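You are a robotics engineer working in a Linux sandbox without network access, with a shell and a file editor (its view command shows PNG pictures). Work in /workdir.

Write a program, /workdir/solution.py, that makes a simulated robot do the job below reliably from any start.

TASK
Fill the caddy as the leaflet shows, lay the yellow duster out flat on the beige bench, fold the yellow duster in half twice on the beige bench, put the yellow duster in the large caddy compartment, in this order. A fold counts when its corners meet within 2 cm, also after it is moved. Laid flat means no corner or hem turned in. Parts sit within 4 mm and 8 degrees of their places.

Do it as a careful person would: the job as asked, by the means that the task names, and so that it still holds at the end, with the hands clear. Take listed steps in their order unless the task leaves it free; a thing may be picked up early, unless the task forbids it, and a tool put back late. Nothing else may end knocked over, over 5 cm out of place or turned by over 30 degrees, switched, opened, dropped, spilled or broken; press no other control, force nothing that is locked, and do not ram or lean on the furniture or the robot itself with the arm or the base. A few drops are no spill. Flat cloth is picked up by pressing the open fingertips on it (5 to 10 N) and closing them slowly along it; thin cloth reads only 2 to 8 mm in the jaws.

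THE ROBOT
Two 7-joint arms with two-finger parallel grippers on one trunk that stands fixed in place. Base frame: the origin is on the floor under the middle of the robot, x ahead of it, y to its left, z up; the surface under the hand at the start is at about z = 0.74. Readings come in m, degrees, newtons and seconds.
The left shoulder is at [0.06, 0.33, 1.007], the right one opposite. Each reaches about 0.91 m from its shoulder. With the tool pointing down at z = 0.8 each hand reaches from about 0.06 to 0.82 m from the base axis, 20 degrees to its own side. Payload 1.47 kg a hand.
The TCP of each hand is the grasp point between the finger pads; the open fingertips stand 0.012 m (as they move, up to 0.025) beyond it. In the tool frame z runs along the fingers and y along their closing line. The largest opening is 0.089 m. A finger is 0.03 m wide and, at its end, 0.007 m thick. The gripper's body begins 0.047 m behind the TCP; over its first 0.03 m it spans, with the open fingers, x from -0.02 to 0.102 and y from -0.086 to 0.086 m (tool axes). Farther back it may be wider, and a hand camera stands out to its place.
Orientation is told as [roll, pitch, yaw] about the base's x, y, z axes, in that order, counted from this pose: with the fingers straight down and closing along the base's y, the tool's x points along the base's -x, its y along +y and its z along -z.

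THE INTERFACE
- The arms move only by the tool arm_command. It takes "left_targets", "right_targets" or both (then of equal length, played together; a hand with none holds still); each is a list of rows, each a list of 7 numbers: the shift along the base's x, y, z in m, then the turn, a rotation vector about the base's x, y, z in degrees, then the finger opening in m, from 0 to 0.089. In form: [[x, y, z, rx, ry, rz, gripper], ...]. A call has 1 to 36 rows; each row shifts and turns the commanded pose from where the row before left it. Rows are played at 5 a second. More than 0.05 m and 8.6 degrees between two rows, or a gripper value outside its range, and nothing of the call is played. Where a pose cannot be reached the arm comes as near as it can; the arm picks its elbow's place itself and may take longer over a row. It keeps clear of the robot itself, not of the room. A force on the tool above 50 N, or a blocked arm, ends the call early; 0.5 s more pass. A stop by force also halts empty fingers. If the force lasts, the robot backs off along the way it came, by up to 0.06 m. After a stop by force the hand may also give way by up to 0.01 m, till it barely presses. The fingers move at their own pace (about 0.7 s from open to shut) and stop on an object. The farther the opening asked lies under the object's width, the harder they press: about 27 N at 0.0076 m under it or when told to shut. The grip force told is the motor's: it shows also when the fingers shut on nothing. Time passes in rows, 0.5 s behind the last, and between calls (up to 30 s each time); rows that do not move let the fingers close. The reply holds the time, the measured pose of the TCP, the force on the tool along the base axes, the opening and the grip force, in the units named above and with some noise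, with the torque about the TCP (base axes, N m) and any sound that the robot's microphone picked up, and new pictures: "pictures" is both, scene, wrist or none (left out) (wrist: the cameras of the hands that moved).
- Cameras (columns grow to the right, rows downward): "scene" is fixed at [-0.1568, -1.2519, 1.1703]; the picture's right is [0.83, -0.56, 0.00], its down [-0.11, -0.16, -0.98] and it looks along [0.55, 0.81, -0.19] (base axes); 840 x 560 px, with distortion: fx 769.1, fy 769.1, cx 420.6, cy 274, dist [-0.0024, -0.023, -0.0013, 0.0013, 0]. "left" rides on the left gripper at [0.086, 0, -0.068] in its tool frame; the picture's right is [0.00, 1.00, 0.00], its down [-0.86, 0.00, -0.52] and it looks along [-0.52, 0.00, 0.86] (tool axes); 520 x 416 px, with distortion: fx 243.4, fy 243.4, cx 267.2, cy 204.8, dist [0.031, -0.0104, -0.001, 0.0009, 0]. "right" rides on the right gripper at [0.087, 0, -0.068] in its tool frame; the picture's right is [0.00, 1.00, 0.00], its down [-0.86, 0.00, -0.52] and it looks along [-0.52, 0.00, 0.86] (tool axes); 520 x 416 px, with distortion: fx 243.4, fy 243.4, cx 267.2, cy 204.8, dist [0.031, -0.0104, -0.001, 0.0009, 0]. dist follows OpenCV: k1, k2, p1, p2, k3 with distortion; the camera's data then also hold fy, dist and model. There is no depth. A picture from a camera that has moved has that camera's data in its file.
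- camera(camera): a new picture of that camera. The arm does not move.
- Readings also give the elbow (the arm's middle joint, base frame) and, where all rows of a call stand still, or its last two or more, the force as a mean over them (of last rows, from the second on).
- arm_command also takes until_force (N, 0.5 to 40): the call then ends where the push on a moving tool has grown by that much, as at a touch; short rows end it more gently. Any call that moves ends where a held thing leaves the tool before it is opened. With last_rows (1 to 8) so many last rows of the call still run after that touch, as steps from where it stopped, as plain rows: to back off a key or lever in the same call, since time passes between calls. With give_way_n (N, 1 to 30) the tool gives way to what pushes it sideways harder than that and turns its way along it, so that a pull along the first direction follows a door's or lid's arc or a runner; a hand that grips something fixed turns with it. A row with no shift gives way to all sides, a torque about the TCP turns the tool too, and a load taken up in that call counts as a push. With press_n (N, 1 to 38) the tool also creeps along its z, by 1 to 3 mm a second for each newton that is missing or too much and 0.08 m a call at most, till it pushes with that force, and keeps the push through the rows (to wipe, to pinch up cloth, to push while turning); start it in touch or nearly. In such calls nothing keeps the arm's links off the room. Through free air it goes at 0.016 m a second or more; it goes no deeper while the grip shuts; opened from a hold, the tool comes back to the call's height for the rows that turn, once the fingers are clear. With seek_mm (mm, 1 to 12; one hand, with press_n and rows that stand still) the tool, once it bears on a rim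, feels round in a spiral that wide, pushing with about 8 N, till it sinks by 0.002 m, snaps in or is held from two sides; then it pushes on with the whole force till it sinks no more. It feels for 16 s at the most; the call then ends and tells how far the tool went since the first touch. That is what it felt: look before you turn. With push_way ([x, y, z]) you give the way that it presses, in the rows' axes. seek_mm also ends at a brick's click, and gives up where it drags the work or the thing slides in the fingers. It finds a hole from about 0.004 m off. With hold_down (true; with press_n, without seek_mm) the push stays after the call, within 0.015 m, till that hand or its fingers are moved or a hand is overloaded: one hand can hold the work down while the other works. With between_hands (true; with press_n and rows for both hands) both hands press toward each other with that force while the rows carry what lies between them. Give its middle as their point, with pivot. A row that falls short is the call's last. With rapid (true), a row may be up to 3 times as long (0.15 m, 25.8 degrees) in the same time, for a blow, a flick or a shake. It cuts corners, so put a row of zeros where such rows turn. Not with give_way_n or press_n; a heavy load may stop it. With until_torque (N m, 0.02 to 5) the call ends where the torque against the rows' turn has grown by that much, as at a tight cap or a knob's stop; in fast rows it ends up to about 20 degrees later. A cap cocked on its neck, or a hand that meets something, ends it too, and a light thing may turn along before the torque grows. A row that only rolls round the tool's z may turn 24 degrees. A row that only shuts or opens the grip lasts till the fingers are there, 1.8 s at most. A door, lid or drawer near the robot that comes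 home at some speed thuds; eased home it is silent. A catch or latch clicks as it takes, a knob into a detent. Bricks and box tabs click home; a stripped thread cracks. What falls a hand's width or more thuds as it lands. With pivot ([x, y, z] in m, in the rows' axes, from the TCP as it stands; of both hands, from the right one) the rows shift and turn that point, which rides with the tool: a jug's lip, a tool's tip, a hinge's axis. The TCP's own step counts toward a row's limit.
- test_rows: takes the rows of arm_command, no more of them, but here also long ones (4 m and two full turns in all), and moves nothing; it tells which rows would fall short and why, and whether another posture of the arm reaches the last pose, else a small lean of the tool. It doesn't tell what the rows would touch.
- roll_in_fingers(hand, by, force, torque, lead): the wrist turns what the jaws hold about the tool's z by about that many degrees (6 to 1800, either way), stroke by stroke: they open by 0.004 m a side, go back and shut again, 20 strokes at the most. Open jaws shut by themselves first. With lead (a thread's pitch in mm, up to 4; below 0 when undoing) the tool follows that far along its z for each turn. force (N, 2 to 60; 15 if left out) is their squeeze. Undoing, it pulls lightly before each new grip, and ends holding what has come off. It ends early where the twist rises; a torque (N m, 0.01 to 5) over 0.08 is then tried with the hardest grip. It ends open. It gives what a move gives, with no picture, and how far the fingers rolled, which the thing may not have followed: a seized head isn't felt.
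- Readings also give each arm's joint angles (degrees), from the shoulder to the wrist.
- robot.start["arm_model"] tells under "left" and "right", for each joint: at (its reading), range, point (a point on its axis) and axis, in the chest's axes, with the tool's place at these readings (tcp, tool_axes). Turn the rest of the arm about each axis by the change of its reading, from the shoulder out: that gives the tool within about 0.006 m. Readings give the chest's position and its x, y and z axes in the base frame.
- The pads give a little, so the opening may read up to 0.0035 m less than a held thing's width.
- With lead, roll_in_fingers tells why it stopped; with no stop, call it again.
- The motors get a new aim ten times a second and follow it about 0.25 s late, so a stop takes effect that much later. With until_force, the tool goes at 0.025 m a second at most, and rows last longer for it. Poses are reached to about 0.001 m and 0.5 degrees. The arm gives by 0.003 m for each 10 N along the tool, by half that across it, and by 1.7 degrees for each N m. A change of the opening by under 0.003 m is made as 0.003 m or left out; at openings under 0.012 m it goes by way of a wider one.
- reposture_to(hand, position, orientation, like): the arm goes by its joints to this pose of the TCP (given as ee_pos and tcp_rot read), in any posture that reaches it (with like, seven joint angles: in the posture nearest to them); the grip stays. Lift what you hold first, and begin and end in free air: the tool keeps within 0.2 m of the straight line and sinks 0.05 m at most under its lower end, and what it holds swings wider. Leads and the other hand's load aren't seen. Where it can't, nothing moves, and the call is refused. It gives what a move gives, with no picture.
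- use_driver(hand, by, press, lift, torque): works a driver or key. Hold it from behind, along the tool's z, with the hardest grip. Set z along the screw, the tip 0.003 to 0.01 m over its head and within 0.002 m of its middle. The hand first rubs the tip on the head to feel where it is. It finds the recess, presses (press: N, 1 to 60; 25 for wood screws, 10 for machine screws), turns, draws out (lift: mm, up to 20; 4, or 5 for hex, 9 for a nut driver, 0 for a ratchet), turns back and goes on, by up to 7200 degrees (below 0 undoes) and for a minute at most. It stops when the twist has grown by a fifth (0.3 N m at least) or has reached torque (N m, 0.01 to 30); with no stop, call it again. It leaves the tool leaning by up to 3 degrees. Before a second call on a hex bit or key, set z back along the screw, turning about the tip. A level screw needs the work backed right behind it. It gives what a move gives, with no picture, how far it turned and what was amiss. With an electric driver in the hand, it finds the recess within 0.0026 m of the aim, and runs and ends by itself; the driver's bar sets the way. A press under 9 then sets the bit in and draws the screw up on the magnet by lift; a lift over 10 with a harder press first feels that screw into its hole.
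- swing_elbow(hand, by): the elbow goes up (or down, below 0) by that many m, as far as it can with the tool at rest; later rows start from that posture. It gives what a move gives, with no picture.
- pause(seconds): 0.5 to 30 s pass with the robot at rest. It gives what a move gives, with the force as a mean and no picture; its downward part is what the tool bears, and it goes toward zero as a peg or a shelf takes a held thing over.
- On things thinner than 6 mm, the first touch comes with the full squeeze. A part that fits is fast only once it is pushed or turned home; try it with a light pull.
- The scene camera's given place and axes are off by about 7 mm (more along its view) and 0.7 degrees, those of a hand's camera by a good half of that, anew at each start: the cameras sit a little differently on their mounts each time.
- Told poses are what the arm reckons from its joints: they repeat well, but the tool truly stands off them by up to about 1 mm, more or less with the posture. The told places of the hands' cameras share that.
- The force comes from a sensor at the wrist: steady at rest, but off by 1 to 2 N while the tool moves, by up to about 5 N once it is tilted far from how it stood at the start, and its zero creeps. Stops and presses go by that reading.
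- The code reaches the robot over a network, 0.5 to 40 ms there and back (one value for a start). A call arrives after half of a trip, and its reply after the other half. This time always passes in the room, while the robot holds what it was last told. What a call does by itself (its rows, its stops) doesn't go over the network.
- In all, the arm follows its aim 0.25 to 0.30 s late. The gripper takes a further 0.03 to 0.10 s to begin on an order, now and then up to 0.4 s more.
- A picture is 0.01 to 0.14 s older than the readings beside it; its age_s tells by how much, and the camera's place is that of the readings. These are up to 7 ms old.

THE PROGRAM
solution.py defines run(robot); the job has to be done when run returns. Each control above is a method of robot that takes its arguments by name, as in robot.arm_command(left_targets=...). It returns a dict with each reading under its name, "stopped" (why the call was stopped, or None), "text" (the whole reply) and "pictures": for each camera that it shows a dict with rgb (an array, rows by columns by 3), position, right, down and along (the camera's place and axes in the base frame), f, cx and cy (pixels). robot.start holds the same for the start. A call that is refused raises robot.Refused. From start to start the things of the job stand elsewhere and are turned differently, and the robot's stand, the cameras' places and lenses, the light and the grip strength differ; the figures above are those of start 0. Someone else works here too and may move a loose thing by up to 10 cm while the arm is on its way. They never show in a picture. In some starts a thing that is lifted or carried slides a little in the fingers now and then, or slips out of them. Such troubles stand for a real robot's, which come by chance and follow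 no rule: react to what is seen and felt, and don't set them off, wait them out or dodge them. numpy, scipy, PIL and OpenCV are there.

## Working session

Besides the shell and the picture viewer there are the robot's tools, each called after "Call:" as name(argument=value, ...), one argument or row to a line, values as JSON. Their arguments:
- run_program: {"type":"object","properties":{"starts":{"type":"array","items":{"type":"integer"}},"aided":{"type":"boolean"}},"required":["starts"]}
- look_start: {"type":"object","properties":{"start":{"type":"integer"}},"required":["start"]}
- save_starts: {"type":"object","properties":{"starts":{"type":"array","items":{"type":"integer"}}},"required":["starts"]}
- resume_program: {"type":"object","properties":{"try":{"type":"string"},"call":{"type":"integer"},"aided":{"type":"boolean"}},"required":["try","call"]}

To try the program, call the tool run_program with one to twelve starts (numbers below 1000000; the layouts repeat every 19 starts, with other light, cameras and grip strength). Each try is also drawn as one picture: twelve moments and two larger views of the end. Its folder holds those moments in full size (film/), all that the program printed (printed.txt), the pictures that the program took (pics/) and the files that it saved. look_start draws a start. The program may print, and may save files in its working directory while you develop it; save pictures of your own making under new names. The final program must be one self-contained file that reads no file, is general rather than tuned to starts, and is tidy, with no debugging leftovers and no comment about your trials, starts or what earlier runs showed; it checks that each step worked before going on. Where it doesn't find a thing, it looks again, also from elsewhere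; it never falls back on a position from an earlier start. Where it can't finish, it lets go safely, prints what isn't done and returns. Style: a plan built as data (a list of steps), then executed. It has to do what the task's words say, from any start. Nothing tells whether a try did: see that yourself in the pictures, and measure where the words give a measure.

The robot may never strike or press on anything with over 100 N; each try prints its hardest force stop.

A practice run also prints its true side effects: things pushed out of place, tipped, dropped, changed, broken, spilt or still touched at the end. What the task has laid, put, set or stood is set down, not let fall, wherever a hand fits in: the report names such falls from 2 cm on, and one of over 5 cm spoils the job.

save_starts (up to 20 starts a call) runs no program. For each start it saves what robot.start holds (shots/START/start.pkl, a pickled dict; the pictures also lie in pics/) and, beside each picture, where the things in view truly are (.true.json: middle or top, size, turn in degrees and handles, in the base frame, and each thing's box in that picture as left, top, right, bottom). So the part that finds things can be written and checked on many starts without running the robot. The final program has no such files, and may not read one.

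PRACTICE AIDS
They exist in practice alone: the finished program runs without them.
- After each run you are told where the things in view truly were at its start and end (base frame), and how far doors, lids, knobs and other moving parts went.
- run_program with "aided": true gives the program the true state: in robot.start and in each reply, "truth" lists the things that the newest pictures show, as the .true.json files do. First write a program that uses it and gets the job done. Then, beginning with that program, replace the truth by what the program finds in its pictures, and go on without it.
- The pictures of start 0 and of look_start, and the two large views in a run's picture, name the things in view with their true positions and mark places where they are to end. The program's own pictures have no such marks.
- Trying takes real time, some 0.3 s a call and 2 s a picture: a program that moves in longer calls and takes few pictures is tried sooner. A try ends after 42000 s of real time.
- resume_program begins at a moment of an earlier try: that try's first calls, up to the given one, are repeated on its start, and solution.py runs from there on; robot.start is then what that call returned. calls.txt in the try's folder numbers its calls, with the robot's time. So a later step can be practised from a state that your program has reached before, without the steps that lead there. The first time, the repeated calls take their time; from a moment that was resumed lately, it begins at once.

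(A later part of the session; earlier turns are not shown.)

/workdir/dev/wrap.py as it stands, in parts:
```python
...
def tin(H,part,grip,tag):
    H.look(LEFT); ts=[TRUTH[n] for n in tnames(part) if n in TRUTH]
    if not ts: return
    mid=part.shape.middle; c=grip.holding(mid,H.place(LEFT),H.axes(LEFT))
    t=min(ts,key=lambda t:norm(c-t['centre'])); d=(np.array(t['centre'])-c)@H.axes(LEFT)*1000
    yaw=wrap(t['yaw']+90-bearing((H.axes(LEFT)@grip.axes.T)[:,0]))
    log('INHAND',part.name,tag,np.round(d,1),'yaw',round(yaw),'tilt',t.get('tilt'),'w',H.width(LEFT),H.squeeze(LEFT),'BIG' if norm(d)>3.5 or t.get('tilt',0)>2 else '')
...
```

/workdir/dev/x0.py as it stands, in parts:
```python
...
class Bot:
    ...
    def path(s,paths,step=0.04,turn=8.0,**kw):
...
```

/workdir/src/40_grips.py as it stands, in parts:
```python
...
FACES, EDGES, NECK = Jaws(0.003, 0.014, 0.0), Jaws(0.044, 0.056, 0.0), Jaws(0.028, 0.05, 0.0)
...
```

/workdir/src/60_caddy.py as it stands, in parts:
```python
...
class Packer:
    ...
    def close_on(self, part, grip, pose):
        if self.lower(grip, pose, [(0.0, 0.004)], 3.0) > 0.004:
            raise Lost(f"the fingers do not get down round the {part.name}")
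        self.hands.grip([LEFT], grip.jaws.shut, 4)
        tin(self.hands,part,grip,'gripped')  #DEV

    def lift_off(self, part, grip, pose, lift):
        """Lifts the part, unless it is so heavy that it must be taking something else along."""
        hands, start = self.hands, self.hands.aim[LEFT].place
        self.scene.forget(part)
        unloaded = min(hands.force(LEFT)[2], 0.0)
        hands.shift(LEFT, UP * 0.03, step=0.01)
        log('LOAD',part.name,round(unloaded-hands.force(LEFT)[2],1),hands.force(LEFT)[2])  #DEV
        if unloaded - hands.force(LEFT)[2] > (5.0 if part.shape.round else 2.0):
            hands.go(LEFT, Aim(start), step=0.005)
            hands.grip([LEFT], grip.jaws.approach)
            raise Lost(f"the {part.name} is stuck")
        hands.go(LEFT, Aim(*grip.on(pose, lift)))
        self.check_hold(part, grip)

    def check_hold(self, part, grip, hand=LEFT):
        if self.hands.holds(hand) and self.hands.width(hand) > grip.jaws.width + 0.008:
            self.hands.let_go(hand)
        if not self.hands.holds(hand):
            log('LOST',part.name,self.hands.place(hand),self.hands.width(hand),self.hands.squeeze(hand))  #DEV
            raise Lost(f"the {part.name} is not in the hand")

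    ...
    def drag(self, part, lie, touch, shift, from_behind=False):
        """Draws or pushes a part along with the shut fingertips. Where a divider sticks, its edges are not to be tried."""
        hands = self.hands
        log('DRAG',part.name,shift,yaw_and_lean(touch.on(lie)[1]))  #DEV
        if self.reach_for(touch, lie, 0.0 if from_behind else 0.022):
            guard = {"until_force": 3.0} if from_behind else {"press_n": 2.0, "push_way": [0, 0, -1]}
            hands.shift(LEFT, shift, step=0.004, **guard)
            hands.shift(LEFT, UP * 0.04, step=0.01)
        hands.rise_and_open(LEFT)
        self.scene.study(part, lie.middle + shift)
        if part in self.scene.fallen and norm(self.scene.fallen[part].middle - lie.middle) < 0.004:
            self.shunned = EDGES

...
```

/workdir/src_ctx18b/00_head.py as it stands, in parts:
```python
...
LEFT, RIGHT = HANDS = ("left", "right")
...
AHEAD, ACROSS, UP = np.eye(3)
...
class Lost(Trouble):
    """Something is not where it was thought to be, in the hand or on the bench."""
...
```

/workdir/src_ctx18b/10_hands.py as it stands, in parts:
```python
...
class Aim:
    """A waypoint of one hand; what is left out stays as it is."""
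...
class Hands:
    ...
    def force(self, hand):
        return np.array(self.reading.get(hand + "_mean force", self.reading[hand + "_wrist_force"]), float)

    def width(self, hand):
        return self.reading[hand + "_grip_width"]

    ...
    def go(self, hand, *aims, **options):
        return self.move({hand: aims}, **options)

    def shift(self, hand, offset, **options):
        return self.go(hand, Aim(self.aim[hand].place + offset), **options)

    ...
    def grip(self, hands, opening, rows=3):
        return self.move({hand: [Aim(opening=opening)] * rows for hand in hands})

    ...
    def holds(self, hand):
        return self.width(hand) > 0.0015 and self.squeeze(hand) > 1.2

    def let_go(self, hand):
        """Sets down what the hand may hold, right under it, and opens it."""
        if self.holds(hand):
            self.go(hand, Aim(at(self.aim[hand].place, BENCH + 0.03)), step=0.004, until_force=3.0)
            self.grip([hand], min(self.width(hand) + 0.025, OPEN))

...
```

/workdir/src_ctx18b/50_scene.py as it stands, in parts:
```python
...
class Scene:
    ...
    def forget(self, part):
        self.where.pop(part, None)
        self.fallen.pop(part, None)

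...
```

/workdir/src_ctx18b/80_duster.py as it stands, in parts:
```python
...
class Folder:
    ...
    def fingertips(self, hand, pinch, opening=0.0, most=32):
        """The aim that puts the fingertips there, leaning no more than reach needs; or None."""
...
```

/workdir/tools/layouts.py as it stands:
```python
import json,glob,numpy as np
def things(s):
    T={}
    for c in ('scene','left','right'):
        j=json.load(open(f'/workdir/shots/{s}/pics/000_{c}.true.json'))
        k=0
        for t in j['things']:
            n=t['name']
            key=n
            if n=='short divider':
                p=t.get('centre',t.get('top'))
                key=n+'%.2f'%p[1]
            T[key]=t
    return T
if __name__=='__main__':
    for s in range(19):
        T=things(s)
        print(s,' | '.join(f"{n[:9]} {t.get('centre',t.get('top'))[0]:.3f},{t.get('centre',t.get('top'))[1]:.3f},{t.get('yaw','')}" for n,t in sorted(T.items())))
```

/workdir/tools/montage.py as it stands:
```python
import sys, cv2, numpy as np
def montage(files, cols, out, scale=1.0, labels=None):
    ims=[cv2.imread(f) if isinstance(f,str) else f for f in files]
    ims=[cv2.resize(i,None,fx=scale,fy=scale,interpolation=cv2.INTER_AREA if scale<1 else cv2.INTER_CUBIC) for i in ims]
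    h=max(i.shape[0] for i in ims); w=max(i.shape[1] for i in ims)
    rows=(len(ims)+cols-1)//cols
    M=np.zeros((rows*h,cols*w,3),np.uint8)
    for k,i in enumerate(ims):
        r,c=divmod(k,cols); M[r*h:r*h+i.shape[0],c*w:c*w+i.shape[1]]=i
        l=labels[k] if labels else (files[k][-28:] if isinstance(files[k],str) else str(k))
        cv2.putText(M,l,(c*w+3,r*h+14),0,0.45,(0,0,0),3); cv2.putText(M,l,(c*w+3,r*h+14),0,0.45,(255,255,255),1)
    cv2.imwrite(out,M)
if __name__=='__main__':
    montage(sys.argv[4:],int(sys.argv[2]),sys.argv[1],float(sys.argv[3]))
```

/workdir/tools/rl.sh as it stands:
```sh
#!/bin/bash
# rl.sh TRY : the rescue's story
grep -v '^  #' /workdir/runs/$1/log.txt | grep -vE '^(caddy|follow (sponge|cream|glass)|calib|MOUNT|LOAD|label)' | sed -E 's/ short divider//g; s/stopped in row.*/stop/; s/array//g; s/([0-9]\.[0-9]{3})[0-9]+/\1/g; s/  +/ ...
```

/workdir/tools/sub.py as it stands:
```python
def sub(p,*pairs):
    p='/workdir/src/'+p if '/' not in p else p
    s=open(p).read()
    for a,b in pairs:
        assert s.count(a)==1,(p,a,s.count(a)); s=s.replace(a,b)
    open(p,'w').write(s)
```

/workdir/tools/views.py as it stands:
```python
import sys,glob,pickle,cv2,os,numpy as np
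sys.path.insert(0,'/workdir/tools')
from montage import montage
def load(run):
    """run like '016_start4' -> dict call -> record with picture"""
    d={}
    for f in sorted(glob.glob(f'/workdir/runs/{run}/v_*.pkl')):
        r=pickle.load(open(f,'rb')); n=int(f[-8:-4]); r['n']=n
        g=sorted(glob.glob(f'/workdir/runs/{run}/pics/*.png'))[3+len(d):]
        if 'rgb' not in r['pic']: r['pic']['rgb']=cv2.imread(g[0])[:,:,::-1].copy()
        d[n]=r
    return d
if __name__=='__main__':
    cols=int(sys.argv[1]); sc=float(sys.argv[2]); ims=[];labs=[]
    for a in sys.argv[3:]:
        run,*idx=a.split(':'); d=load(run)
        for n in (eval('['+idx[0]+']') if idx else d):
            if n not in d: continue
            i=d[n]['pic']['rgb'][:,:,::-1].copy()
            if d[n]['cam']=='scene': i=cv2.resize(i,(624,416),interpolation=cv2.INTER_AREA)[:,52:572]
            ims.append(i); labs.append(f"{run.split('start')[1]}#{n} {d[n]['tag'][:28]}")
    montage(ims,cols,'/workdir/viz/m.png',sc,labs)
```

```bash
cd /workdir && sed -n 515,537p runs/120_start605/log.txt | cut -c1-520; cat tools/cams.py; cat tools/lib.py | head -80
```

```text
  #410 663s/673 wait<look_from<look_at l:[0.321 0.4903 0.9493] [ 0.1 -0.2 70.9] F[-0.5 0. -0.2] T[ 0.04 -0.06 0. ] w0.0887 j[-32, -32, 1, 149, 0, 63, -141]
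  #411 camera left look_from<look_at<close_ups
  #412 669s/678 travel<look_from<look_at l:[0.2572 0.5642 0.9497] [ 0. -0.2 10.8] F[-0.3 -0.2 -0.3] T[ 0.06 -0.03 -0.02] w0.0887 j[-51, -32, 1, 149, 1, 63, 140]
  #413 670s/679 wait<look_from<look_at l:[0.2572 0.5641 0.9498] [ 0. -0.2 10.7] F[-0.4 -0.2 -0.2] T[ 0.07 -0.04 -0.02] w0.0887 j[-51, -32, 1, 149, 1, 63, 140]
  #414 camera left look_from<look_at<close_ups
caddy 5 0.9
LOCATE 179 1.0 [0.3615 0.5785 0.7556] 92
STUDY near short divider at [0.362 0.579 0.756] err [0.5 0.5 0.6] tilt 92/90
RESCUE near short divider Jaws(width=0.044, approach=0.056, shut=0.0) [0.0265 0.0321 0.765 ] (-89.00837522944069, array([-14.9976,  -0.2603,   0.    ])) None 0.0
  #415 673s/683 grip<reach_for<rescue l:[0.2572 0.5641 0.9497] [ 0. -0.2 10.7] F[-0.3 -0.1 -0.2] T[ 0.07 -0.03 -0.02] w0.056 j[-51, -32, 1, 149, 1, 63, 140]
  #416 676s/685 travel<come_down_to<reach_for l:[0.3609 0.6235 0.953 ] [ -0.2 -15. -88.7] F[-0.1 0.2 -0.6] T[-0.02 0.02 -0.01] w0.056 j[-47, 0, -2, 118, 10, 74, 38]
  #417 677s/686 come_down_to<reach_for<rescue l:[0.3608 0.6232 0.8302] [ -0.2 -15.1 -88.8] F[ 0.  0.5 -0.2] T[-0.05 0.03 -0.02] w0.056 j[-46, 10, -2, 127, 13, 54, 34]
  #418 683s/690 reach_for<rescue<fit l:[0.3614 0.6093 0.7759] [ 0. -15. -88.8] F[1. 0.3 0.2] T[ 0.01 -0.07 -0.02] w0.0565 j[-49, 16, 2, 131, 14, 45, 33]
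REACH -0.0062 None
  #419 685s/691 grip<rescue<fit l:[0.3624 0.6097 0.7758] [ 0.5 -14.8 -89.2] F[1.9 0.7 2.8] T[0.02 0.54 0.06] w0.054 j[-50, 16, 2, 131, 14, 44, 33]
  #420 camera left tin<rescue<fit
INHAND near short divider gripped [-1.2 -2.1 -5.7] yaw 158 tilt 90 w 0.054 25.0 BIG
  #421 686s/693 lift_off<rescue<fit l:[0.3613 0.6094 0.7846] [ 0.2 -15. -89. ] F[0.1 1.2 0.7] T[-0.14 0.01 -0.03] w0.044 j[-49, 15, 2, 131, 14, 46, 33] stops so far: 1, the hardest at 87 N stopped in row 3 (left hand): the force on the tool passed its limit at 87 N (the readings are from after the stop); the commanded pose is now the mea
LOAD near short divider -0.7 0.7
  #422 687s/694 lift_off<rescue<fit l:[0.3604 0.608 0.7806] [ 0. -15.4 -89. ] F[-0.2 -0.2 0.7] T[-0.01 -0.03 0. ] w0.044 j[-49, 15, 2, 131, 14, 46, 33] stops so far: 2, the hardest at 87 N stopped in row 1 (left hand): the force on the tool passed its limit at 50 N (the readings are from after the stop); the commanded pose is now the mea
  #423 camera left tin<rescue<fit
INHAND near short divider lifted [-0.2 -1.  -1.7] yaw -91 tilt 90 w 0.044 24.1 BIG
  #424 689s/697 rise<come_down_to<hand_over l:[0.36  0.6073 0.9501] [ -0.1 -15.3 -89. ] F[-0.3 0.1 -0.5] T[ 0.01 -0.03 -0.02] w0.044 j[-48, -2, 0, 121, 11, 73, 38] stops so far: 2, the hardest at 87 N
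import sys,glob,cv2
sys.path.insert(0,'/workdir/tools')
from montage import montage
run,a,b=sys.argv[1],int(sys.argv[2]),int(sys.argv[3]); cols=int(sys.argv[4]); sc=float(sys.argv[5])
ns=[int(l.split()[0]) for l in open(f'/workdir/runs/{run}/calls.txt') if 'camera' in l]
fs=[f for f in sorted(glob.glob(f'/workdir/runs/{run}/pics/*.png')) if '/000_' not in f]
sel=[(n,f) for n,f in zip(ns,fs) if a<=n<=b]
print([(n,f[-13:-4]) for n,f in sel])
montage([cv2.imread(f) for n,f in sel],cols,'/workdir/viz/m.png',sc,[str(n) for n,f in sel])
import glob,sys,pickle,json
for _f in sorted(glob.glob('/workdir/src/*.py')): exec(compile(open(_f).read(),_f,'exec'))
sys.path.insert(0,'/workdir/tools')
from montage import montage
from views import load
from layouts import things as layout
np.set_printoptions(precision=4,suppress=True,linewidth=180)
def u8(rgb,gain=1.0): return np.clip(np.asarray(rgb)[...,::-1]*gain,0,255).astype(np.uint8).copy()
def show(ims,cols=3,scale=1.0,labs=None): montage(ims,cols,'/workdir/viz/m.png',scale,labs or [str(i) for i in range(len(ims))])
def mk(r,m,g=np.ones(3)):
    h=r['cam']; rd=r['reading']; ro,pi,ya=rd[h+'_tcp_rot']
    return View(r["pic"],m,g,[f@tool(ya,pi,ro).T+np.array(rd[h+'_ee_pos']) for f in finger_parts(rd[h+'_grip_width'])])
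def err(p,t): return f"({(p.x-t['centre'][0])*1000:.1f},{(p.y-t['centre'][1])*1000:.1f},{wrap(p.yaw-t['yaw']-90):.1f})" if p else None
def tp(t): return Pose(*t['centre'][:2],t['yaw']+90)
def history(run,names=None):
    """prints the changes of the true poses over a run"""
    last={}
    for n,r in load(run).items():
        k=0
        for t in r['truth'] or []:
            nm=t['name']
            if nm=='short divider': nm+=str(k); k+=1
            if 'centre' not in t or nm in('yellow duster',) or (names and nm not in names): continue
            v=(t['centre'],t.get('yaw'),t.get('tilt'))
            if last.get(nm)!=v: print(n,r['tag'][:24],nm,*v)
            last[nm]=v
def log(*a): pass
terr=tlie=lambda *a:''
def rawview(run,n,m,g=np.ones(3),w=OPEN):
    """View of camera call n of a try of the final build"""
    ns=[int(l.split()[0]) for l in open(f'/workdir/runs/{run}/calls.txt') if 'camera' in l]
    f=[f for f in sorted(glob.glob(f'/workdir/runs/{run}/pics/*.png'),key=lambda f:int(f.split('/')[-1].split('_')[0])) if '/000_' not in f][ns.index(n)]
    p=json.load(open(f[:-4]+'.json')); p={k:np.array(v) if isinstance(v,list) else v for k,v in p.items()}; p['rgb']=cv2.imread(f)[...,::-1].copy()
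    A=np.column_stack([p[k] for k in('right','down','along')])@np.array([[0,1,0],[-.857,0,-.515],[-.515,0,.857]])
    return View(p,m,g,[q@A.T+p['position']-A@CAMERA_IN_TOOL for q in finger_parts(w)])
```

```bash
cd /workdir && python tools/cams.py 120_start605 405 424 3 1.0; sed -n 455,514p runs/120_start605/log.txt | grep -v "camera\|wait<\|travel<" | cut -c1-260
```

```text
[(405, '/450_left'), (408, '/453_left'), (411, '/457_left'), (414, '/460_left'), (420, '/466_left'), (423, '/469_left')]
caddy 11 0.96
LOCATE 282 0.98 [0.399  0.5721 0.7497] 69
STUDY near short divider at [0.399 0.572 0.75 ] err [-1.   1.1 -1.3] tilt 69/114
DRAG near short divider [-0.0345 -0.0202  0.    ] (1.6981034092846103e-15, array([-0.,  0.,  0.]))
  #369 586s/610 grip<reach_for<drag l:[0.2966 0.5623 0.9501] [ 0. -0.1 5.6] F[-0.3 -0.2 -0.1] T[ 0.07 -0.04 -0.03] w0.0 j[-45, -26, 0, 145, 0, 61, 141]
  #371 588s/612 come_down_to<reach_for<drag l:[0.398 0.5718 0.8413] [-0.1 0.  0. ] F[-0.3 0.1 -0.1] T[ 0.03 -0.03 -0.02] w0.0 j[-35, 1, 0, 138, 0, 40, 144]
  #372 593s/616 reach_for<drag<make_room l:[0.3991 0.5724 0.7833] [-0.1 0.  0. ] F[-0.2 0.2 -0.2] T[ 0.01 -0.02 -0.02] w0.0 j[-35, 10, -1, 140, 0, 30, 144] stopped in row 23 (left hand): the force on the tool changed by as much as was asked; the commanded pose
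REACH -0.0083 stopped in row 23 (left hand): the force on the tool changed by as much as was asked; the commanded pose now lies on the row's line, as far along as the tool got
  #373 596s/620 drag<make_room<rescue l:[0.3651 0.5523 0.7812] [ 0. -0.1 0. ] F[0.2 0.1 1.5] T[ 0.09 -0.01 -0.02] w0.0 j[-35, 4, -1, 148, 0, 28, 144]
  #374 597s/621 drag<make_room<rescue l:[0.3645 0.5519 0.8199] [-0.1 0.  0. ] F[-0.5 0. -0.3] T[ 0.02 -0.05 -0.02] w0.0 j[-35, -2, -1, 147, 0, 35, 144]
  #375 599s/622 rise<rise_and_open<drag l:[0.3647 0.5525 0.9494] [ 0. -0.1 0. ] F[-0.4 0.3 -0.2] T[ 0.  -0.05 0. ] w0.0 j[-35, -17, -1, 137, 0, 60, 144]
  #376 601s/623 rise_and_open<drag<make_room l:[0.3648 0.5526 0.9494] [-0.1 0.  0. ] F[-0.3 -0.1 -0.4] T[ 0.04 -0.02 -0.01] w0.0885 j[-35, -16, -2, 137, 0, 60, 144]
caddy 5 0.95
LOCATE 178 1.0 [0.3883 0.5627 0.7556] 88
STUDY near short divider at [0.388 0.563 0.756] err [ 1.3 -0.3  0.6] tilt 88/90
DRAG near short divider [-0.0349  0.0195  0.    ] (-1.9844324808526373e-15, array([-0.,  0.,  0.]))
  #392 629s/647 grip<reach_for<drag l:[0.263 0.5411 0.9498] [0. 0. 6.1] F[ 0. -0.3 -0.2] T[ 0.08 0.02 -0.01] w0.0 j[-47, -35, 1, 151, 1, 64, 139]
  #394 632s/649 come_down_to<reach_for<drag l:[0.3877 0.5632 0.839 ] [-0.1 0.1 0.1] F[0.2 0. 0. ] T[ 0.03 0.05 -0.01] w0.0 j[-36, -1, 0, 141, 0, 40, 145]
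  #395 638s/653 reach_for<drag<make_room l:[0.3881 0.5631 0.781 ] [-0.1 0.1 0.1] F[-0.4 0.2 0.1] T[ 0.02 -0.06 0. ] w0.0 j[-35, 8, 0, 143, 0, 29, 145] stopped in row 23 (left hand): the force on the tool changed by as much as was asked; the commanded pose now 
REACH -0.0083 stopped in row 23 (left hand): the force on the tool changed by as much as was asked; the commanded pose now lies on the row's line, as far along as the tool got
  #396 640s/656 drag<make_room<rescue l:[0.3522 0.5825 0.7813] [-0.1 0.1 0.2] F[-0.1 -0.2 -0.1] T[ 0.08 0.  -0.01] w0.0 j[-38, 6, -3, 146, 1, 28, 139]
  #397 642s/658 drag<make_room<rescue l:[0.3543 0.5818 0.8213] [-0.1 0.1 0.1] F[-0.4 -0.1 -0.1] T[ 0.06 -0.04 -0.01] w0.0 j[-38, -1, -3, 145, 0, 36, 140]
  #398 644s/659 rise<rise_and_open<drag l:[0.3538 0.5812 0.9497] [0. 0. 0.2] F[-0.2 -0.2 -0.3] T[ 0.06 -0.02 -0.01] w0.0 j[-37, -15, -3, 135, -1, 60, 140]
  #399 646s/660 rise_and_open<drag<make_room l:[0.3539 0.5813 0.9495] [-0.1 0.1 0.1] F[-0.1 -0.1 -0.1] T[ 0.06 -0.01 0. ] w0.0887 j[-37, -15, -3, 135, -1, 60, 140]
```

View /workdir/viz/m.png

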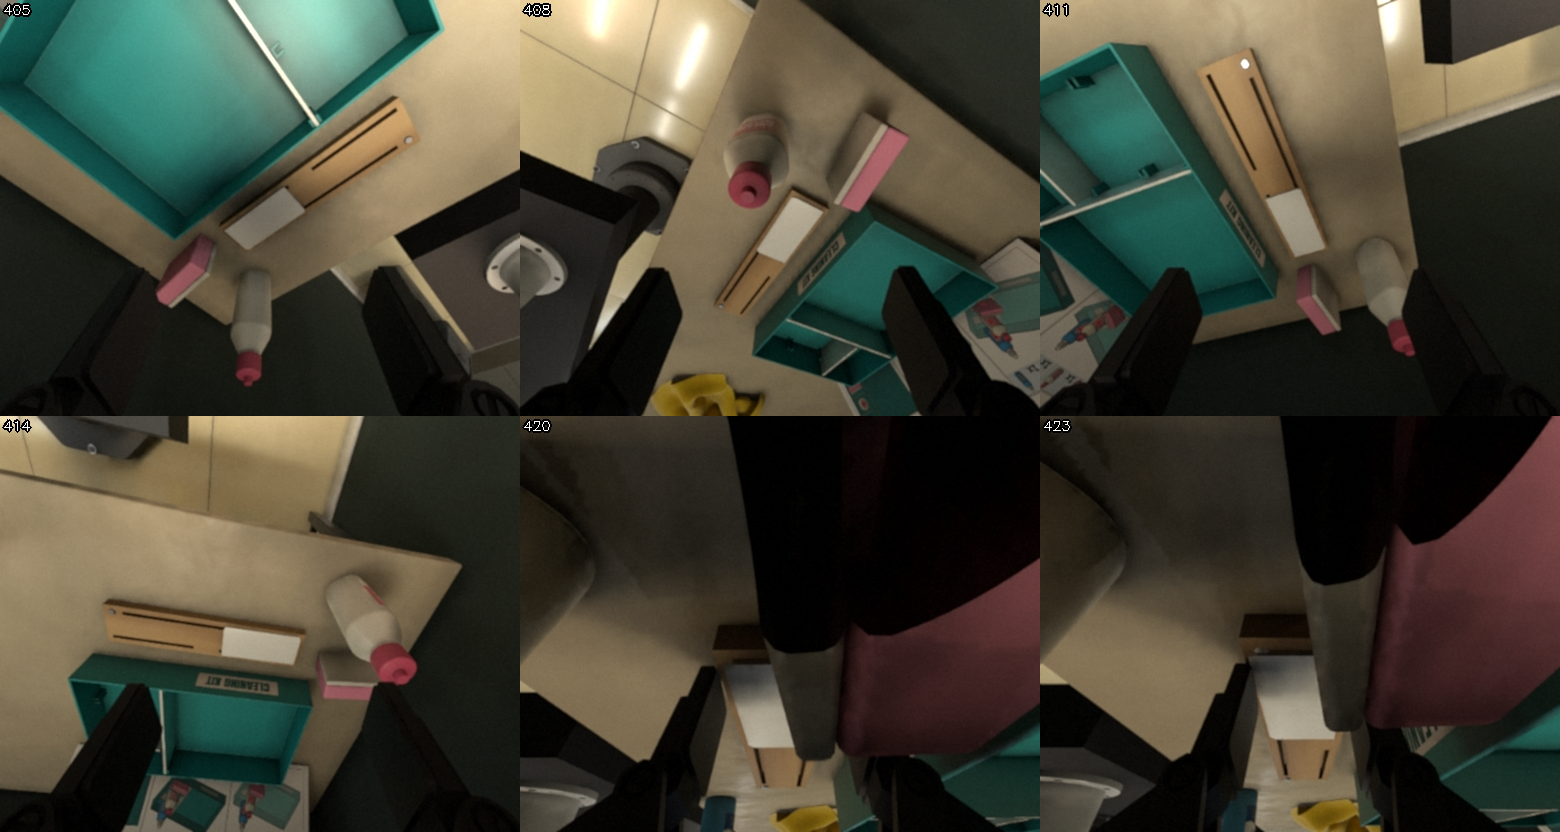

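```bash
cd /workdir && cp -r src src_ctx20a && python - <<'E'
import sys; sys.path.insert(0,'tools')
from sub import sub
sub('60_caddy.py',
('''        """Lifts the part, unless it is so heavy that it must be taking something else along."""
        hands, start = self.hands, self.hands.aim[LEFT].place
        self.scene.forget(part)
        unloaded = min(hands.force(LEFT)[2], 0.0)
        hands.shift(LEFT, UP * 0.03, step=0.01)
''','''        """Lifts the part, unless it is so thick or so heavy that the fingers must hold something else."""
        hands, start = self.hands, self.hands.aim[LEFT].place
        self.scene.forget(part)
        unloaded = min(hands.force(LEFT)[2], 0.0)
        free = not self.too_thick(grip) and hands.shift(LEFT, UP * 0.03, step=0.005, until_force=10.0)
'''),
('''        if unloaded - hands.force(LEFT)[2] > (5.0 if part.shape.round else 2.0):
            hands.go(LEFT, Aim(start), step=0.005)
            hands.grip([LEFT], grip.jaws.approach)
            raise Lost(f"the {part.name} is stuck")
''','''        if hands.holds(LEFT) and (not free or unloaded - hands.force(LEFT)[2] > (5.0 if part.shape.round else 2.0)):
            hands.go(LEFT, Aim(start), step=0.005)
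            hands.grip([LEFT], grip.jaws.approach)
            raise Lost(f"the {part.name} is stuck")
'''),
('''    def check_hold(self, part, grip, hand=LEFT):
        if self.hands.holds(hand) and self.hands.width(hand) > grip.jaws.width + 0.008:
            self.hands.let_go(hand)
''','''    def too_thick(self, grip, hand=LEFT):
        return self.hands.holds(hand) and self.hands.width(hand) > grip.jaws.width + 0.008

    def check_hold(self, part, grip, hand=LEFT):
        if self.too_thick(grip, hand):
            self.hands.let_go(hand)
'''),
('''        self.hands.grip([LEFT], grip.jaws.shut, 4)
        tin(self.hands,part,grip,'gripped')  #DEV
        stance, upright''','''        self.hands.grip([LEFT], grip.jaws.shut, 4)
        for _ in range(6):
            if grip.jaws is EDGES and self.too_thick(grip):
                self.hands.grip([LEFT], grip.jaws.approach + 0.003)
                self.hands.shift(LEFT, UP * 0.0015)
                self.hands.grip([LEFT], grip.jaws.shut, 4)
        tin(self.hands,part,grip,'gripped')  #DEV
        stance, upright'''),
('''"""Draws or pushes a part along with the shut fingertips. Where a divider sticks, its edges are not to be tried."""''',
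 '''"""Draws or pushes a part along with the shut fingertips. Where a divider sticks, its edges are shunned."""'''))
E
grep -h "INHAND.*gripped" runs/11[0-9]_start*/log.txt runs/120_start*/log.txt | awk '{for(i=1;i<=NF;i++) if($i=="w") print $2,$3,$(i+1)}' | sort | uniq -c | head -60; cat src/40_grips.py | head -60
```

```text
      1 cream cleaner 0.0267
      2 cream cleaner 0.0268
      1 far short 0.0
      1 far short 0.0026
      1 far short 0.0027
      4 far short 0.0028
      6 far short 0.0029
      1 far short 0.0031
      4 far short 0.0032
      1 far short 0.0033
      1 far short 0.0437
      5 far short 0.0439
      3 far short 0.044
      1 far short 0.0441
      1 far short 0.0445
      1 glass spray 0.0257
      1 glass spray 0.026
      1 glass spray 0.0261
      3 long divider 0.0026
      4 long divider 0.0027
      4 long divider 0.0028
     14 long divider 0.0029
      2 long divider 0.0032
      1 long divider 0.0033
      2 long divider 0.0439
      3 long divider 0.044
      3 long divider 0.0441
      1 long divider 0.0442
      1 long divider 0.0449
      1 near short 0.0
      2 near short 0.0026
      3 near short 0.0027
      3 near short 0.0028
      5 near short 0.0029
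      1 near short 0.0032
      3 near short 0.044
      4 near short 0.0441
      1 near short 0.054
      1 sponge gripped 0.0164
      1 sponge gripped 0.0169
      1 sponge gripped 0.0172


# ---------------------------------------------------------------- choosing a grip

@dataclass(frozen=True)
class Jaws:
    """The width that is gripped, the opening to come to it with, and the opening that holds it."""
    width: float
    approach: float
    shut: float


@dataclass(eq=False)
class Part:
    """One part of the kit: its place in the caddy's frame, and its grips from above as (offset, depth)."""
    name: str
    shape: Shape
    home: Pose
    jaws: Jaws
    grips: tuple

    def turned_to(self, pose):
        """The poses that are as good as the given one."""
        return [pose, pose.then(Pose(0, 0, 180))] if self.shape.colour is BRIGHT else [pose]


FACES, EDGES, NECK = Jaws(0.003, 0.014, 0.0), Jaws(0.044, 0.056, 0.0), Jaws(0.028, 0.05, 0.0)
LONG = Part("long divider", LONG_DIVIDER, Pose(0, -0.046, 90), FACES,
            ((0.0, 0.026), (0.012, 0.026), (0.025, 0.02), (0.04, 0.02), (0.06, 0.026)))
FAR = Part("far short divider", SHORT_DIVIDER, Pose(0.034, -0.101, 0), FACES,
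           ((0.0, 0.026), (0.012, 0.026), (0.024, 0.026)))
NEAR = replace(FAR, name="near short divider", home=Pose(-0.034, -0.101, 0))
PAD = Part("sponge", SPONGE, Pose(-0.0678, -0.1003, 0, 0.003), Jaws(0.03, 0.046, 0.014),
           ((0.0, 0.024), (0.012, 0.024), (0.024, 0.024), (0.0, 0.011)))
CLEANER = Part("cream cleaner", CREAM, Pose(0, -0.1003, 0, 0.003), NECK, ((0.0, 0.025),))
SPRAYER = Part("glass spray", SPRAY, Pose(0.0678, -0.1003, 0, 0.003), NECK, ((0.0, 0.031),))
DIVIDERS, LOOSE = (LONG, FAR, NEAR), (PAD, CLEANER, SPRAYER)
KIT = DIVIDERS + LOOSE


@dataclass
class Grip:
    """The tool's pose in the frame of the part that it holds."""
    point: np.ndarray
    axes: np.ndarray
    jaws: Jaws
    cost: float = 0.0

    def on(self, pose, lift=0.0):
        return pose.world(self.point) + UP * lift, pose.axes @ self.axes

    def holding(self, points, place, axes):
        """Where the part's points are with the tool at that pose."""
        return (points - self.point) @ self.axes @ axes.T + place


def grips_of(part):
    """All ways to take a standing part from above."""
    yaws = range(0, 360, 15) if part.shape.round else (90, 270)
    for yaw, pitch, (offset, depth) in product(yaws, (0, 10, -10, 20, -20, 30, -30), part.grips):
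```

```bash
cd /workdir && tools/rl.sh 120_start604 | head -20; tools/rl.sh 120_start602 | head -30; grep -n "RACK" src/*.py | cut -c1-200; grep -c . runs/120_start604/calls.txt runs/120_start602/calls.txt
```

```text
follow long divider 1 0.99 (443.0,411.0,0.42) (1.0,-1.0,-0.42)
follow long divider 1 1.0 (443.2,410.8,0.41) (0.8,-0.8,-0.41)
INHAND long divider gripped [-0.8 1. 0.6] yaw 0 tilt 0 w 0.002 25.3 
DROP long divider 0.35 [([-121, -19, 13], -90.0, 56)]
follow long divider 6 0.26 (441.3,410.3,0.37) (56.6,-18.7,-0.37)
LOCATE 219 0.97 [0.494 0.389 0.746] 96
LOCATE 328 0.96 [0.493 0.390 0.746 ] 101
STUDY long divider at [0.494 0.39 0.746] err [-4.1 -1.9 -7. ] tilt 101/56
FAILED long divider Trouble('the long divider lies where it cannot be taken') 
follow long divider 1 0.99 (393.7,460.1,0.03) (0.3,-0.1,-0.03)
follow long divider 1 0.93 (394.0,460.1,-0.06) (0.0,-0.1,0.06)
INHAND long divider gripped [-1.2 0.5 0.5] yaw 0 tilt 0 w 0.002 24.4 
DROP long divider 0.31 [([-122, -10, 13], -90.0, 56)]
follow long divider 6 0.26 (391.8,461.9,0.04) (56.2,-11.9,-0.04)
LOCATE 214 0.97 [0.444 0.448 0.745] 91
LOCATE 313 0.96 [0.444 0.448 0.746] 81
STUDY long divider at [0.445 0.448 0.746] err [-3.2 -2. -6.9] tilt 81/56
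DRAG long divider [-0.000 0.008 0. ] (119.999, ([ 0., -0., 0.]))
REACH -0.000 stop
LOCATE 147 0.96 [0.451 0.453 0.744 ] 97
STUDY long divider at [0.452 0.453 0.744] err [-0.5 -3.7 -6. ] tilt 97/65
FAILED long divider Trouble('the long divider lies where it cannot be taken') 
src/30_things.py:6:DIVIDER_TOP, RACK_TOP = CADDY_FLOOR + 0.044, BENCH + 0.014
src/30_things.py:64:RACK_PLACES = (Pose(-0.0175, 0, 0), Pose(0.0175, -0.066, 0), Pose(0.0175, 0.066, 0))
src/30_things.py:65:RACK_BODY = grid((0, 0), (0.035, 0.125), 0.005, RACK_TOP)[::2, ::2].reshape(-1, 3)
src/30_things.py:66:RACK_FROM_EDGE, RACK_FROM_END = 0.1315, 0.265
src/30_things.py:122:                       for place, length in zip(RACK_PLACES, (0.199, 0.097, 0.097))], 0)
src/45_rescue.py:206:        upper = body[body[:, 2] > RACK_TOP + 0.006]
src/45_rescue.py:207:        if not (self.part in DIVIDERS and len(upper) and body[:, 2].min() < RACK_TOP - 0.004
src/45_rescue.py:215:            spot = caddy.world((min(x, upper[:, 0].mean() + 0.005), side * (ends.min() - 0.025), RACK_TOP + 0.003))
src/50_scene.py:17:        return self.rack.x - RACK_FROM_EDGE
src/50_scene.py:21:        return np.minimum(points[:, 0] - self.edge, self.rack.y + RACK_FROM_END - points[:, 1])
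src/50_scene.py:25:        return self.rack.world(grid((0.065, RACK_FROM_END - 0.48), (0.195, 0.48), step, BENCH))
src/50_scene.py:39:        return self.rack.then(RACK_PLACES[DIVIDERS.index(part)])
src/50_scene.py:49:        return np.concatenate([self.rack.world(LEAFLET), self.rack.world(RACK_BODY), self.caddy.world(CADDY.body),
src/50_scene.py:108:            self.hands.walls = vec(self.edge + BENCH_DEPTH, self.rack.y + RACK_FROM_END + 0.015)
src/50_scene.py:153:        heights = (self.ground(lie.middle)[2], RACK_TOP, *[CADDY_FLOOR] * (part in DIVIDERS))
runs/120_start604/calls.txt:76
runs/120_start602/calls.txt:99
```

```bash
cd /workdir && cat src/35_fallen.py; sed -n 1,242p src/50_scene.py
```

```text
# ---------------------------------------------------------------- finding a fallen part

def ramp(values, low, high):
    return np.clip((values - low) / (high - low), 0, 1)


def whiteness(view, bench):
    """For each pixel, from 0 to 1, how surely it is white; `bench` are points that mostly lie on bare bench."""
    pixels = view.project(bench)
    tints = np.log(view.smooth + 4) @ np.array([(1, -1, 0), (-1, 0, 1), (0, 1, 0)], np.float32).T
    samples = view.sample(tints, pixels)[view.shows(pixels)]
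    samples = samples[(abs(samples[:, 0] - 0.1) < 0.16) & (abs(samples[:, 0] + samples[:, 1] + 0.22) < 0.14)]
    redder, bluer, brighter = np.moveaxis(tints - np.median([*samples, (0.1, -0.32, 4.7)], 0), 2, 0)
    bright = np.float32(ramp(bluer, 0.03, 0.11) * ramp(redder, 0.12, 0.04) * ramp(brighter, -1.2, -0.8))
    core, disc = np.float32(bright * ramp(redder, -0.3, -0.15)), np.ones((3, 3), np.uint8)
    ridges = ramp(cv2.morphologyEx(tints[..., 2], cv2.MORPH_TOPHAT, disc, iterations=4), 0.05, 0.15)
    core = np.maximum(cv2.morphologyEx(core, cv2.MORPH_OPEN, disc, iterations=2), core * ridges)
    return np.minimum(cv2.dilate(core, disc), bright * ramp(redder, -0.6, -0.3))


def read_end(view, end, axes):
    """For a divider's end that points along the axes' x: how far beyond `end` it lies, and its cut corner's side."""
    step, outline, fits = 0.00025, np.zeros((62, 177), np.float32), []
    outline[:44, [0, -1]] = outline[56, 20:-20] = 1
    for angle in np.arange(-5, 5.1, 0.5):
        patch = grid((-0.007, 0), (0.015, 0.028), step, 0.0) @ (axes @ turn(UP * angle)).T + end
        colours = cv2.GaussianBlur(np.log(view.sample(view.rgb, view.project(patch)) + 10), (0, 0), 1.5)
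        along, across = np.gradient(colours, axis=(0, 1))
        scores = cv2.matchTemplate(np.sqrt(np.hypot(along, across).sum(2)), outline, cv2.TM_CCORR)
        row, column = np.unravel_index(scores.argmax(), scores.shape)
        fits.append((scores.max(), row * step - 0.008, along[row:, column:column + outline.shape[1]]))
    _, beyond, slopes = max(fits, key=lambda fit: fit[0])

    def slanting(side):
        """How much better the end's edge runs into that corner at a slant than straight."""
        corner, rows, columns = slopes[:, ::-side], np.arange(51, 62)[:, None], np.arange(2, 10, 2)
        edge = corner[rows, np.arange(20, 36)].mean(1)
        return (edge * (corner[rows - 8 + columns // 2, columns] - corner[rows, columns]).mean(1)).sum()

    log('CUT',round(float(slanting(1)-slanting(-1))*1000,1),round(beyond*1000,1),round(float(slanting(1))*1000,1),round(float(slanting(-1))*1000,1))  #DEV
    return beyond, max((1, -1), key=slanting)


class Locator:
    """Finds how a part lies by laying its surface over its colours in several views."""

    def __init__(self, shape, views, caddy, bench):
        self.shape, self.views, self.caddy = shape, views, caddy
        self.images = [self.evidence(view, bench) for view in views]
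        self.points, self.normals = shape.skin()
        self.white = shape.white(self.points[:, 0], self.points[:, 2])
        self.random = np.random.default_rng(0)

    def evidence(self, view, bench):
        """For each pixel: how white it is, how much it has the shape's own colour, and how much neither."""
        over_bench = view.silhouette([bench], 0)
        own = view.share(self.shape.colour) * (self.shape.colour is not BRIGHT)
        white = np.minimum(whiteness(view, bench), 1 - own)
        rest = (1 - white - own) * np.where(self.shape.colour is BRIGHT, over_bench, 1)
        return np.float32(np.dstack([white * over_bench, own, rest]) * view.clear[..., None])

    def behind_caddy(self, points, eye):
        local, eye = self.caddy.local(points), self.caddy.local(eye)
        at_rim = local + (eye - local) * np.maximum((CADDY_RIM - local[..., 2:]) / (eye[2] - local[..., 2:]), 0)
        return np.all(abs(local[..., :2]) < CADDY_HALF, -1) != np.all(abs(at_rim[..., :2]) < CADDY_HALF, -1)

    def scores(self, middles, turns, images, every=1):
        """For each lie, the areas seen in right and in wrong colours. Upright faces mirror the colours round them."""
        points = (self.points[::every] - self.shape.middle) @ turns.transpose(0, 2, 1) + middles[:, None]
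        normals, right, wrong = self.normals[::every] @ turns.transpose(0, 2, 1), 1e-9, 0.0
        lit = ramp(normals[..., 2] / np.linalg.norm(normals, axis=2), 0.1, 0.6)
        is_white = self.white[::every]
        for view, image in zip(self.views, images):
            sight = view.eye - middles
            areas = np.maximum(normals @ sight[..., None], 0)[..., 0] / np.linalg.norm(sight, axis=1)[:, None]
            areas[self.behind_caddy(points, view.eye)] = 0
            white, own, rest = np.moveaxis(view.sample(image, view.project(points)), 2, 0)
            right = right + (areas * np.where(is_white, white + 0.6 * own, own + 0.3 * white)).sum(1)
            wrong = wrong + (areas * rest * np.maximum(lit, np.where(is_white, 0.05, 0.5))).sum(1)
        return right, wrong + (right + wrong) * np.maximum(BENCH - 0.001 - points[..., 2].min(1), 0) / 0.03

    def seeds(self, region):
        """Places in the region, the more of them where all views show the part's colours."""
        points = np.array([region + UP * height for height in np.arange(0.005, 0.1, 0.01)])
        suits = np.array([view.sample(cv2.dilate(image @ np.float32((1, 1, -1)), None), view.project(points))
                          * ~self.behind_caddy(points, view.eye) for view, image in zip(self.views, self.images)])
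        chance = ndimage.gaussian_filter(np.maximum(suits.sum(0) - 1, 0), (0.5, 1.5, 1.5)).ravel() ** 3 + 1e-12
        return points.reshape(-1, 3)[self.random.choice(len(chance), 2000, p=chance / chance.sum())]

    def improve(self, middles, turns, kept, size):
        """Keeps so many of the best lies and tries changes of about that size on each."""
        images = [cv2.GaussianBlur(image, (0, 0), max(400 * size, 0.8)) for image in self.images]

        def merits():
            right, wrong = self.scores(middles, turns, images, 5 if size > 0.004 else 1)
            return right - wrong * min(0.002 / size, 1)

        best, firsts = np.argsort(-merits())[:kept], np.arange(kept) * 24
        for _ in range(12):
            steps = self.random.normal(size=(kept * 24, 6)) * self.random.random((kept * 24, 6)) ** 2 * 2 * size
            spins = turn(steps[:, 3:] * 1500)
            steps[firsts], spins[firsts], spins[firsts + 1] = 0, np.eye(3), turn(AHEAD * 180)
            middles, turns = np.repeat(middles[best], 24, 0) + steps[:, :3], np.repeat(turns[best], 24, 0) @ spins
            best = firsts + merits().reshape(kept, 24).argmax(1)
        return middles[best], turns[best]

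    def find(self, region):
        """The best lie in the region; None unless enough surface is seen, and nearly all of it in the right colours."""
        middles = self.seeds(region)
        turns = Rotation.from_quat(self.random.normal(size=(len(middles), 4))).as_matrix()
        for kept, size in ((32, 0.012), (16, 0.006), (6, 0.003), (3, 0.0015), (2, 0.0008)):
            middles, turns = self.improve(middles, turns, kept, size)
        right, wrong = self.scores(middles, turns, self.images)
        best = np.argmax(right - wrong)
        log('LOCATE',round(right[best]*1e4),round(right[best]/(right+wrong)[best],2),middles[best],round(math.degrees(math.acos(turns[best][2,2]))))  #DEV
        found = right[best] > max(0.001, 2 * wrong[best])
        return Lie(middles[best], turns[best], self.shape.middle) if found else None


# ---------------------------------------------------------------- keeping track of the kit

class Scene:
    """Where the caddy, the rack and the parts stand or lie, as last seen by the left hand's camera."""

    def __init__(self, hands):
        self.hands = hands
        self.caddy = self.rack = None
        self.where, self.fallen = {}, {}
        self.cloth = np.zeros((0, 3))

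    @property
    def edge(self):
        """The x of the bench's near edge."""
        return self.rack.x - RACK_FROM_EDGE

    def edge_gap(self, points):
        """How far the points lie within the bench's near edge and left end."""
        return np.minimum(points[:, 0] - self.edge, self.rack.y + RACK_FROM_END - points[:, 1])

    def bench(self, step):
        """Points on the bench between its near edge and the leaflet."""
        return self.rack.world(grid((0.065, RACK_FROM_END - 0.48), (0.195, 0.48), step, BENCH))

    def in_caddy(self, points):
        return np.all(abs(self.caddy.local(points)[..., :2]) < CADDY_HALF, -1)

    def ground(self, point):
        """The point on the bench or on the caddy's floor under the given one."""
        return at(point, CADDY_FLOOR if self.in_caddy(point) else BENCH)

    def home(self, part):
        return self.caddy.then(part.home)

    def slot(self, part):
        """The pose of a divider in the rack."""
        return self.rack.then(RACK_PLACES[DIVIDERS.index(part)])

    def forget(self, part):
        self.where.pop(part, None)
        self.fallen.pop(part, None)

    def bodies(self, skip):
        return [pose.world(part.shape.body) for part, pose in {**self.where, **self.fallen}.items() if part is not skip]

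    def obstacles(self, skip=None):
        return np.concatenate([self.rack.world(LEAFLET), self.rack.world(RACK_BODY), self.caddy.world(CADDY.body),
                               *self.bodies(skip)])

    def free_spots(self, obstacles):
        """The roomiest places on the bench and in the large compartment that are well within reach."""
        spots, chosen = self.bench(0.01).reshape(-1, 3), []
        room = np.minimum(cKDTree(obstacles[:, :2]).query(spots[:, :2])[0], self.edge_gap(spots) + 0.01)
        reach = np.linalg.norm((spots - SHOULDER[LEFT])[:, :2], axis=1)
        merit = np.minimum(room, 0.09) - 0.2 * np.maximum(abs(reach - 0.45) - 0.1, 0) - 0.02 * reach
        merit[(room < 0.04) | self.in_caddy(spots) & (self.caddy.local(spots)[:, 1] < 0)] = -1
        while len(chosen) < 6 and merit.max() > -1:
            chosen.append(self.ground(spots[merit.argmax()]))
            merit[np.linalg.norm(spots - chosen[-1], axis=1) < 0.07] = -1
        return chosen

    def note_cloth(self, views):
        """Notes where the duster may be: all of the bench beside the caddy that looks yellow or is not seen."""
        points = self.bench(0.012).reshape(-1, 3)
        yellow, count = level_map(views, lambda view: yellowness(view, points), points)
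        points = points[((yellow > 0.45) | (count == 0)) & (self.rack.local(points)[:, 1] < -0.17)]
        self.cloth = np.concatenate([points + UP * height for height in (0.005, 0.02, 0.035)])

    def uncovered(self, views, spot=None, skip=None):
        """The views without the loose parts that stand nearer to the camera than the spot."""
        return [view.without([pose.world(part.shape.body) for part, pose in {**self.where, **self.fallen}.items()
                              if part in LOOSE and part is not skip and
                              (spot is None or norm((pose.centre - view.eye)[:2]) < norm((spot - view.eye)[:2]))])
                for view in views]

    def find_caddy(self, views):
        """Finds the caddy where it was, or else by its colour; what stands in it goes along."""
        views = self.uncovered(views)
        pose, support = fit_outline(CADDY, views, self.caddy, 5) if self.caddy else (None, 0)
        rough = support < 0.9 and search(CADDY, views, (0.6, 0.35), (0.3, 0.45))
        if rough:
            fits = [fit_outline(CADDY, views, rough.then(Pose(0, y, 0)), 14) for y in np.linspace(-0.08, 0.08, 9)]
            pose, support = max((pose, support), *fits, key=lambda fit: fit[1] + 0.05 * (fit[0] is pose))
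        log('caddy',len(views),round(support,2))  #DEV
        if support < (0.7 if self.caddy else 0.4):
            return False
        self.where.update({part: pose.then(self.caddy.sees(its_pose))
                           for part, its_pose in self.where.items() if self.in_caddy(its_pose.centre)})
        self.caddy = pose
        return True

    def measure_caddy(self, views):
        """Finds the caddy, and refines its pose by its foot too: the rim hardly shows against an outer wall."""
        if self.find_caddy(views):
            self.caddy, _ = fit_outline(CADDY_AND_FOOT, self.uncovered(views), self.caddy, 3)

    def calibrate(self, views):
        """Learns how the camera sits on the hand: from the caddy's rim, then from its foot as well."""
        for shape, reach in ((CADDY, 14), (CADDY_AND_FOOT, 3)):
            self.caddy, _ = fit_outline(shape, views, self.caddy, reach, slack=(0.004, 0.4))
            log('calib',len(views),round(_,2))  #DEV

    def find_rack(self, views):
        self.rack = search_rack(views, (self.caddy.x - 0.16, self.caddy.y), (0.2, 0.3))
        if self.rack:
            self.hands.walls = vec(self.edge + BENCH_DEPTH, self.rack.y + RACK_FROM_END + 0.015)
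            self.where.update((part, self.slot(part)) for part in DIVIDERS)
        return self.rack is not None

    def confirm(self, part, views, guesses, reach):
        """Notes the part's refined pose if it is seen standing at about one of the guesses."""
        fits = [fit_outline(part.shape, self.uncovered(views, pose.centre, part), pose, reach) for pose in guesses]
        pose, support = max(fits, key=lambda fit: fit[1])
        log('follow',part.name,len(views),round(support,2),pose,terr(part,pose))  #DEV
        if support > part.shape.least_support:
            self.where[part] = pose
        return support > part.shape.least_support

    def follow(self, part, views, reach=5):
        """Refines the part's pose if it is seen standing at about its last known place."""
        return self.confirm(part, views, [self.where[part]], reach)

    def find(self, part, views):
        """Searches the bench for a loose part that stands."""
        if part is not PAD and PAD in self.where:
            views = [view.without([self.where[PAD].world(SPONGE.body)]) for view in views]
        pose = search(part.shape, views, (self.rack.x + 0.03, self.rack.y - 0.12), (0.2, 0.42))
        if pose is None:
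            return False
        pose.lift = self.ground(pose.centre)[2] - BENCH
        pose, support = fit_outline(part.shape, views, pose, 5)
        if support > 0.4:
            self.where[part] = white_side_back(views, pose) if part is PAD else pose
        return support > 0.4

    def locate(self, part, views, region):
        """How the part lies in the region, whichever way up; or None."""
        others = [self.rack.world(LEAFLET), self.caddy.world(CADDY_LABEL), *self.bodies(part)]
        views = [view.without(others) for view in views]
        return Locator(part.shape, views, self.caddy, self.bench(0.015).reshape(-1, 3)).find(region)

    def study(self, part, near, views=()):
        """Looks closely at a part near a point, and notes how it stands or lies; tells whether it is there."""
        self.forget(part)
        shape, views = part.shape, [*self.close_ups(near, (180, 100, 260, 30, 330)), *views]
        self.find_caddy(views)
        lie = self.locate(part, views, grid(near, (0.08, 0.08), 0.004, BENCH))
        if lie is None:
            return False
        log('STUDY',part.name,tlie(part,lie))  #DEV
        heights = (self.ground(lie.middle)[2], RACK_TOP, *[CADDY_FLOOR] * (part in DIVIDERS))
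        guesses = [replace(standing(shape, lie), lift=height - shape.foot) for height in heights]
        if stance_of(shape, lie, 7 if shape.round else 20)[0] == 0 and self.confirm(part, views, guesses, 8):
            return True
        stance, axes = stance_of(shape, lie, 7)
        rests = [resting(shape, axes, at(lie.middle, height)) for height in heights if stance is not None]
        self.fallen[part] = next((rest for rest in rests if abs(rest.middle[2] - lie.middle[2]) < 0.006), lie)
        return True

    def close_ups(self, target, wrists):
        """Pictures of the target from several sides, each given by its angle to the arm's outward direction."""
        out = self.hands.arm[LEFT].outward(target)
        views = [self.hands.look_at(LEFT, target, out + wrist, 35, 0.3) for wrist in wrists]
        return [view for view in views if view]

    def look_around(self):
        """Yields pictures of the caddy and the rack from all sides that the arm can get to."""
        for x, y, z, wrist, pitch in ((-0.05, -0.22, 1.1, 80, 10), (-0.22, -0.15, 1.15, 60, 10),
                                      (0.03, 0, 1.05, 170, 10), (-0.18, 0, 1.2, 170, 31),
                                      (-0.05, 0.12, 1.08, 250, 10), (-0.22, 0.15, 1.15, 300, 10)):
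            eye = at(self.caddy.centre + vec(x, y, 0), z)
            eye[1] = min(eye[1], self.hands.walls[1] - 0.05)
            axes = tool(self.hands.arm[LEFT].outward(eye) + wrist, pitch)
            if self.hands.posture(LEFT, eye - axes @ CAMERA_IN_TOOL, axes) is not None:
                yield self.hands.look_from(LEFT, eye - axes @ CAMERA_IN_TOOL, axes)

    def look_for_caddy(self):
        """Looks down from places high over the bench until the caddy is found; gives the last picture."""
        views = []
        for x, y in ((0.46, 0.33), (0.5, 0.1), (0.56, 0.3)):
            views.append(self.hands.look_from(LEFT, vec(x, y, 1.15), tool(180, CAMERA_TILT)))
            if self.find_caddy(views):
                return views[-1]
        raise Trouble("the caddy was not found")

    def survey(self):
        """Finds the caddy, the rack and the parts."""
        overview = self.look_for_caddy()
        self.hands.balance(LEFT, overview, self.caddy.world(grid((-0.02, -0.22), (0.12, 0.05), 0.005, BENCH)))
        views = [self.hands.look(LEFT)]
        for view in self.look_around():
            views.append(view)
            if len(views) >= 3 and not self.rack:
                self.calibrate(views)
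                self.find_rack(views)
        self.calibrate(views)
        views = [view.blank() for view in views]
        if not self.find_rack(views):
            raise Trouble("the rack with the dividers was not found")
        log('MOUNT',self.hands.mount[LEFT].tolist(),self.caddy,self.rack)  #DEV
        self.note_cloth(views)
        for part in [part for part in LOOSE if not self.find(part, views)]:
            self.hunt(part)

    def hunt(self, wanted):
        """Looks for a part from all sides, then farther off; other loose parts that have moved are found too."""
        self.hands.rise_and_open(LEFT)
        views = list(self.look_around())
        if not self.find_caddy(views):
            views.append(self.look_for_caddy())
        self.note_cloth(views)
        moved = [part for part in LOOSE if part in self.where and not self.follow(part, views)]
        for part in moved:
            self.forget(part)
        slotted = wanted in DIVIDERS and self.confirm(wanted, views, [self.slot(wanted), self.home(wanted)], 4)
        for part in moved if slotted else [wanted, *moved]:
            for x, y in ((0, 0), (0, -0.42), (-0.04, 0.15)):
                if y:
                    views += self.close_ups(self.rack.world((x, y, BENCH)), (180, 90, 300))
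                lie = self.locate(part, views, self.bench(0.006))
                if lie and self.study(part, lie.middle, views):
                    break
            else:
                raise Trouble(f"the {part.name} was not found")

    def read_label(self, part):
        """Walks round a bottle until an edge of its label shows well; gives the pictures taken."""
        views, out = [], self.hands.arm[LEFT].outward(self.where[part].centre)
        for wrist in (180, 90, 270, 30, 330, 135, 225):
            view = self.hands.look_at(LEFT, at(self.where[part].centre, BENCH + 0.07), out + wrist, 40, 0.3)
            if view and self.follow(part, [view], 8):
                views.append(view)
                self.follow(part, views)
                pose = self.where[part]
                pose.yaw, strength = label_yaw(part.shape, self.uncovered(views, pose.centre, part), pose)
                if strength > 0.5 and len(views) > 1:
                    break
        if len(views) < 2:
            raise Lost(f"the {part.name} is not where it was")
        return views
```

```bash
cd /workdir && python tools/cams.py 120_start604 55 76 4 0.8
```

```text
[(57, '/068_left'), (60, '/071_left'), (63, '/075_left'), (66, '/078_left'), (69, '/082_left'), (72, '/086_left'), (75, '/090_left')]
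```

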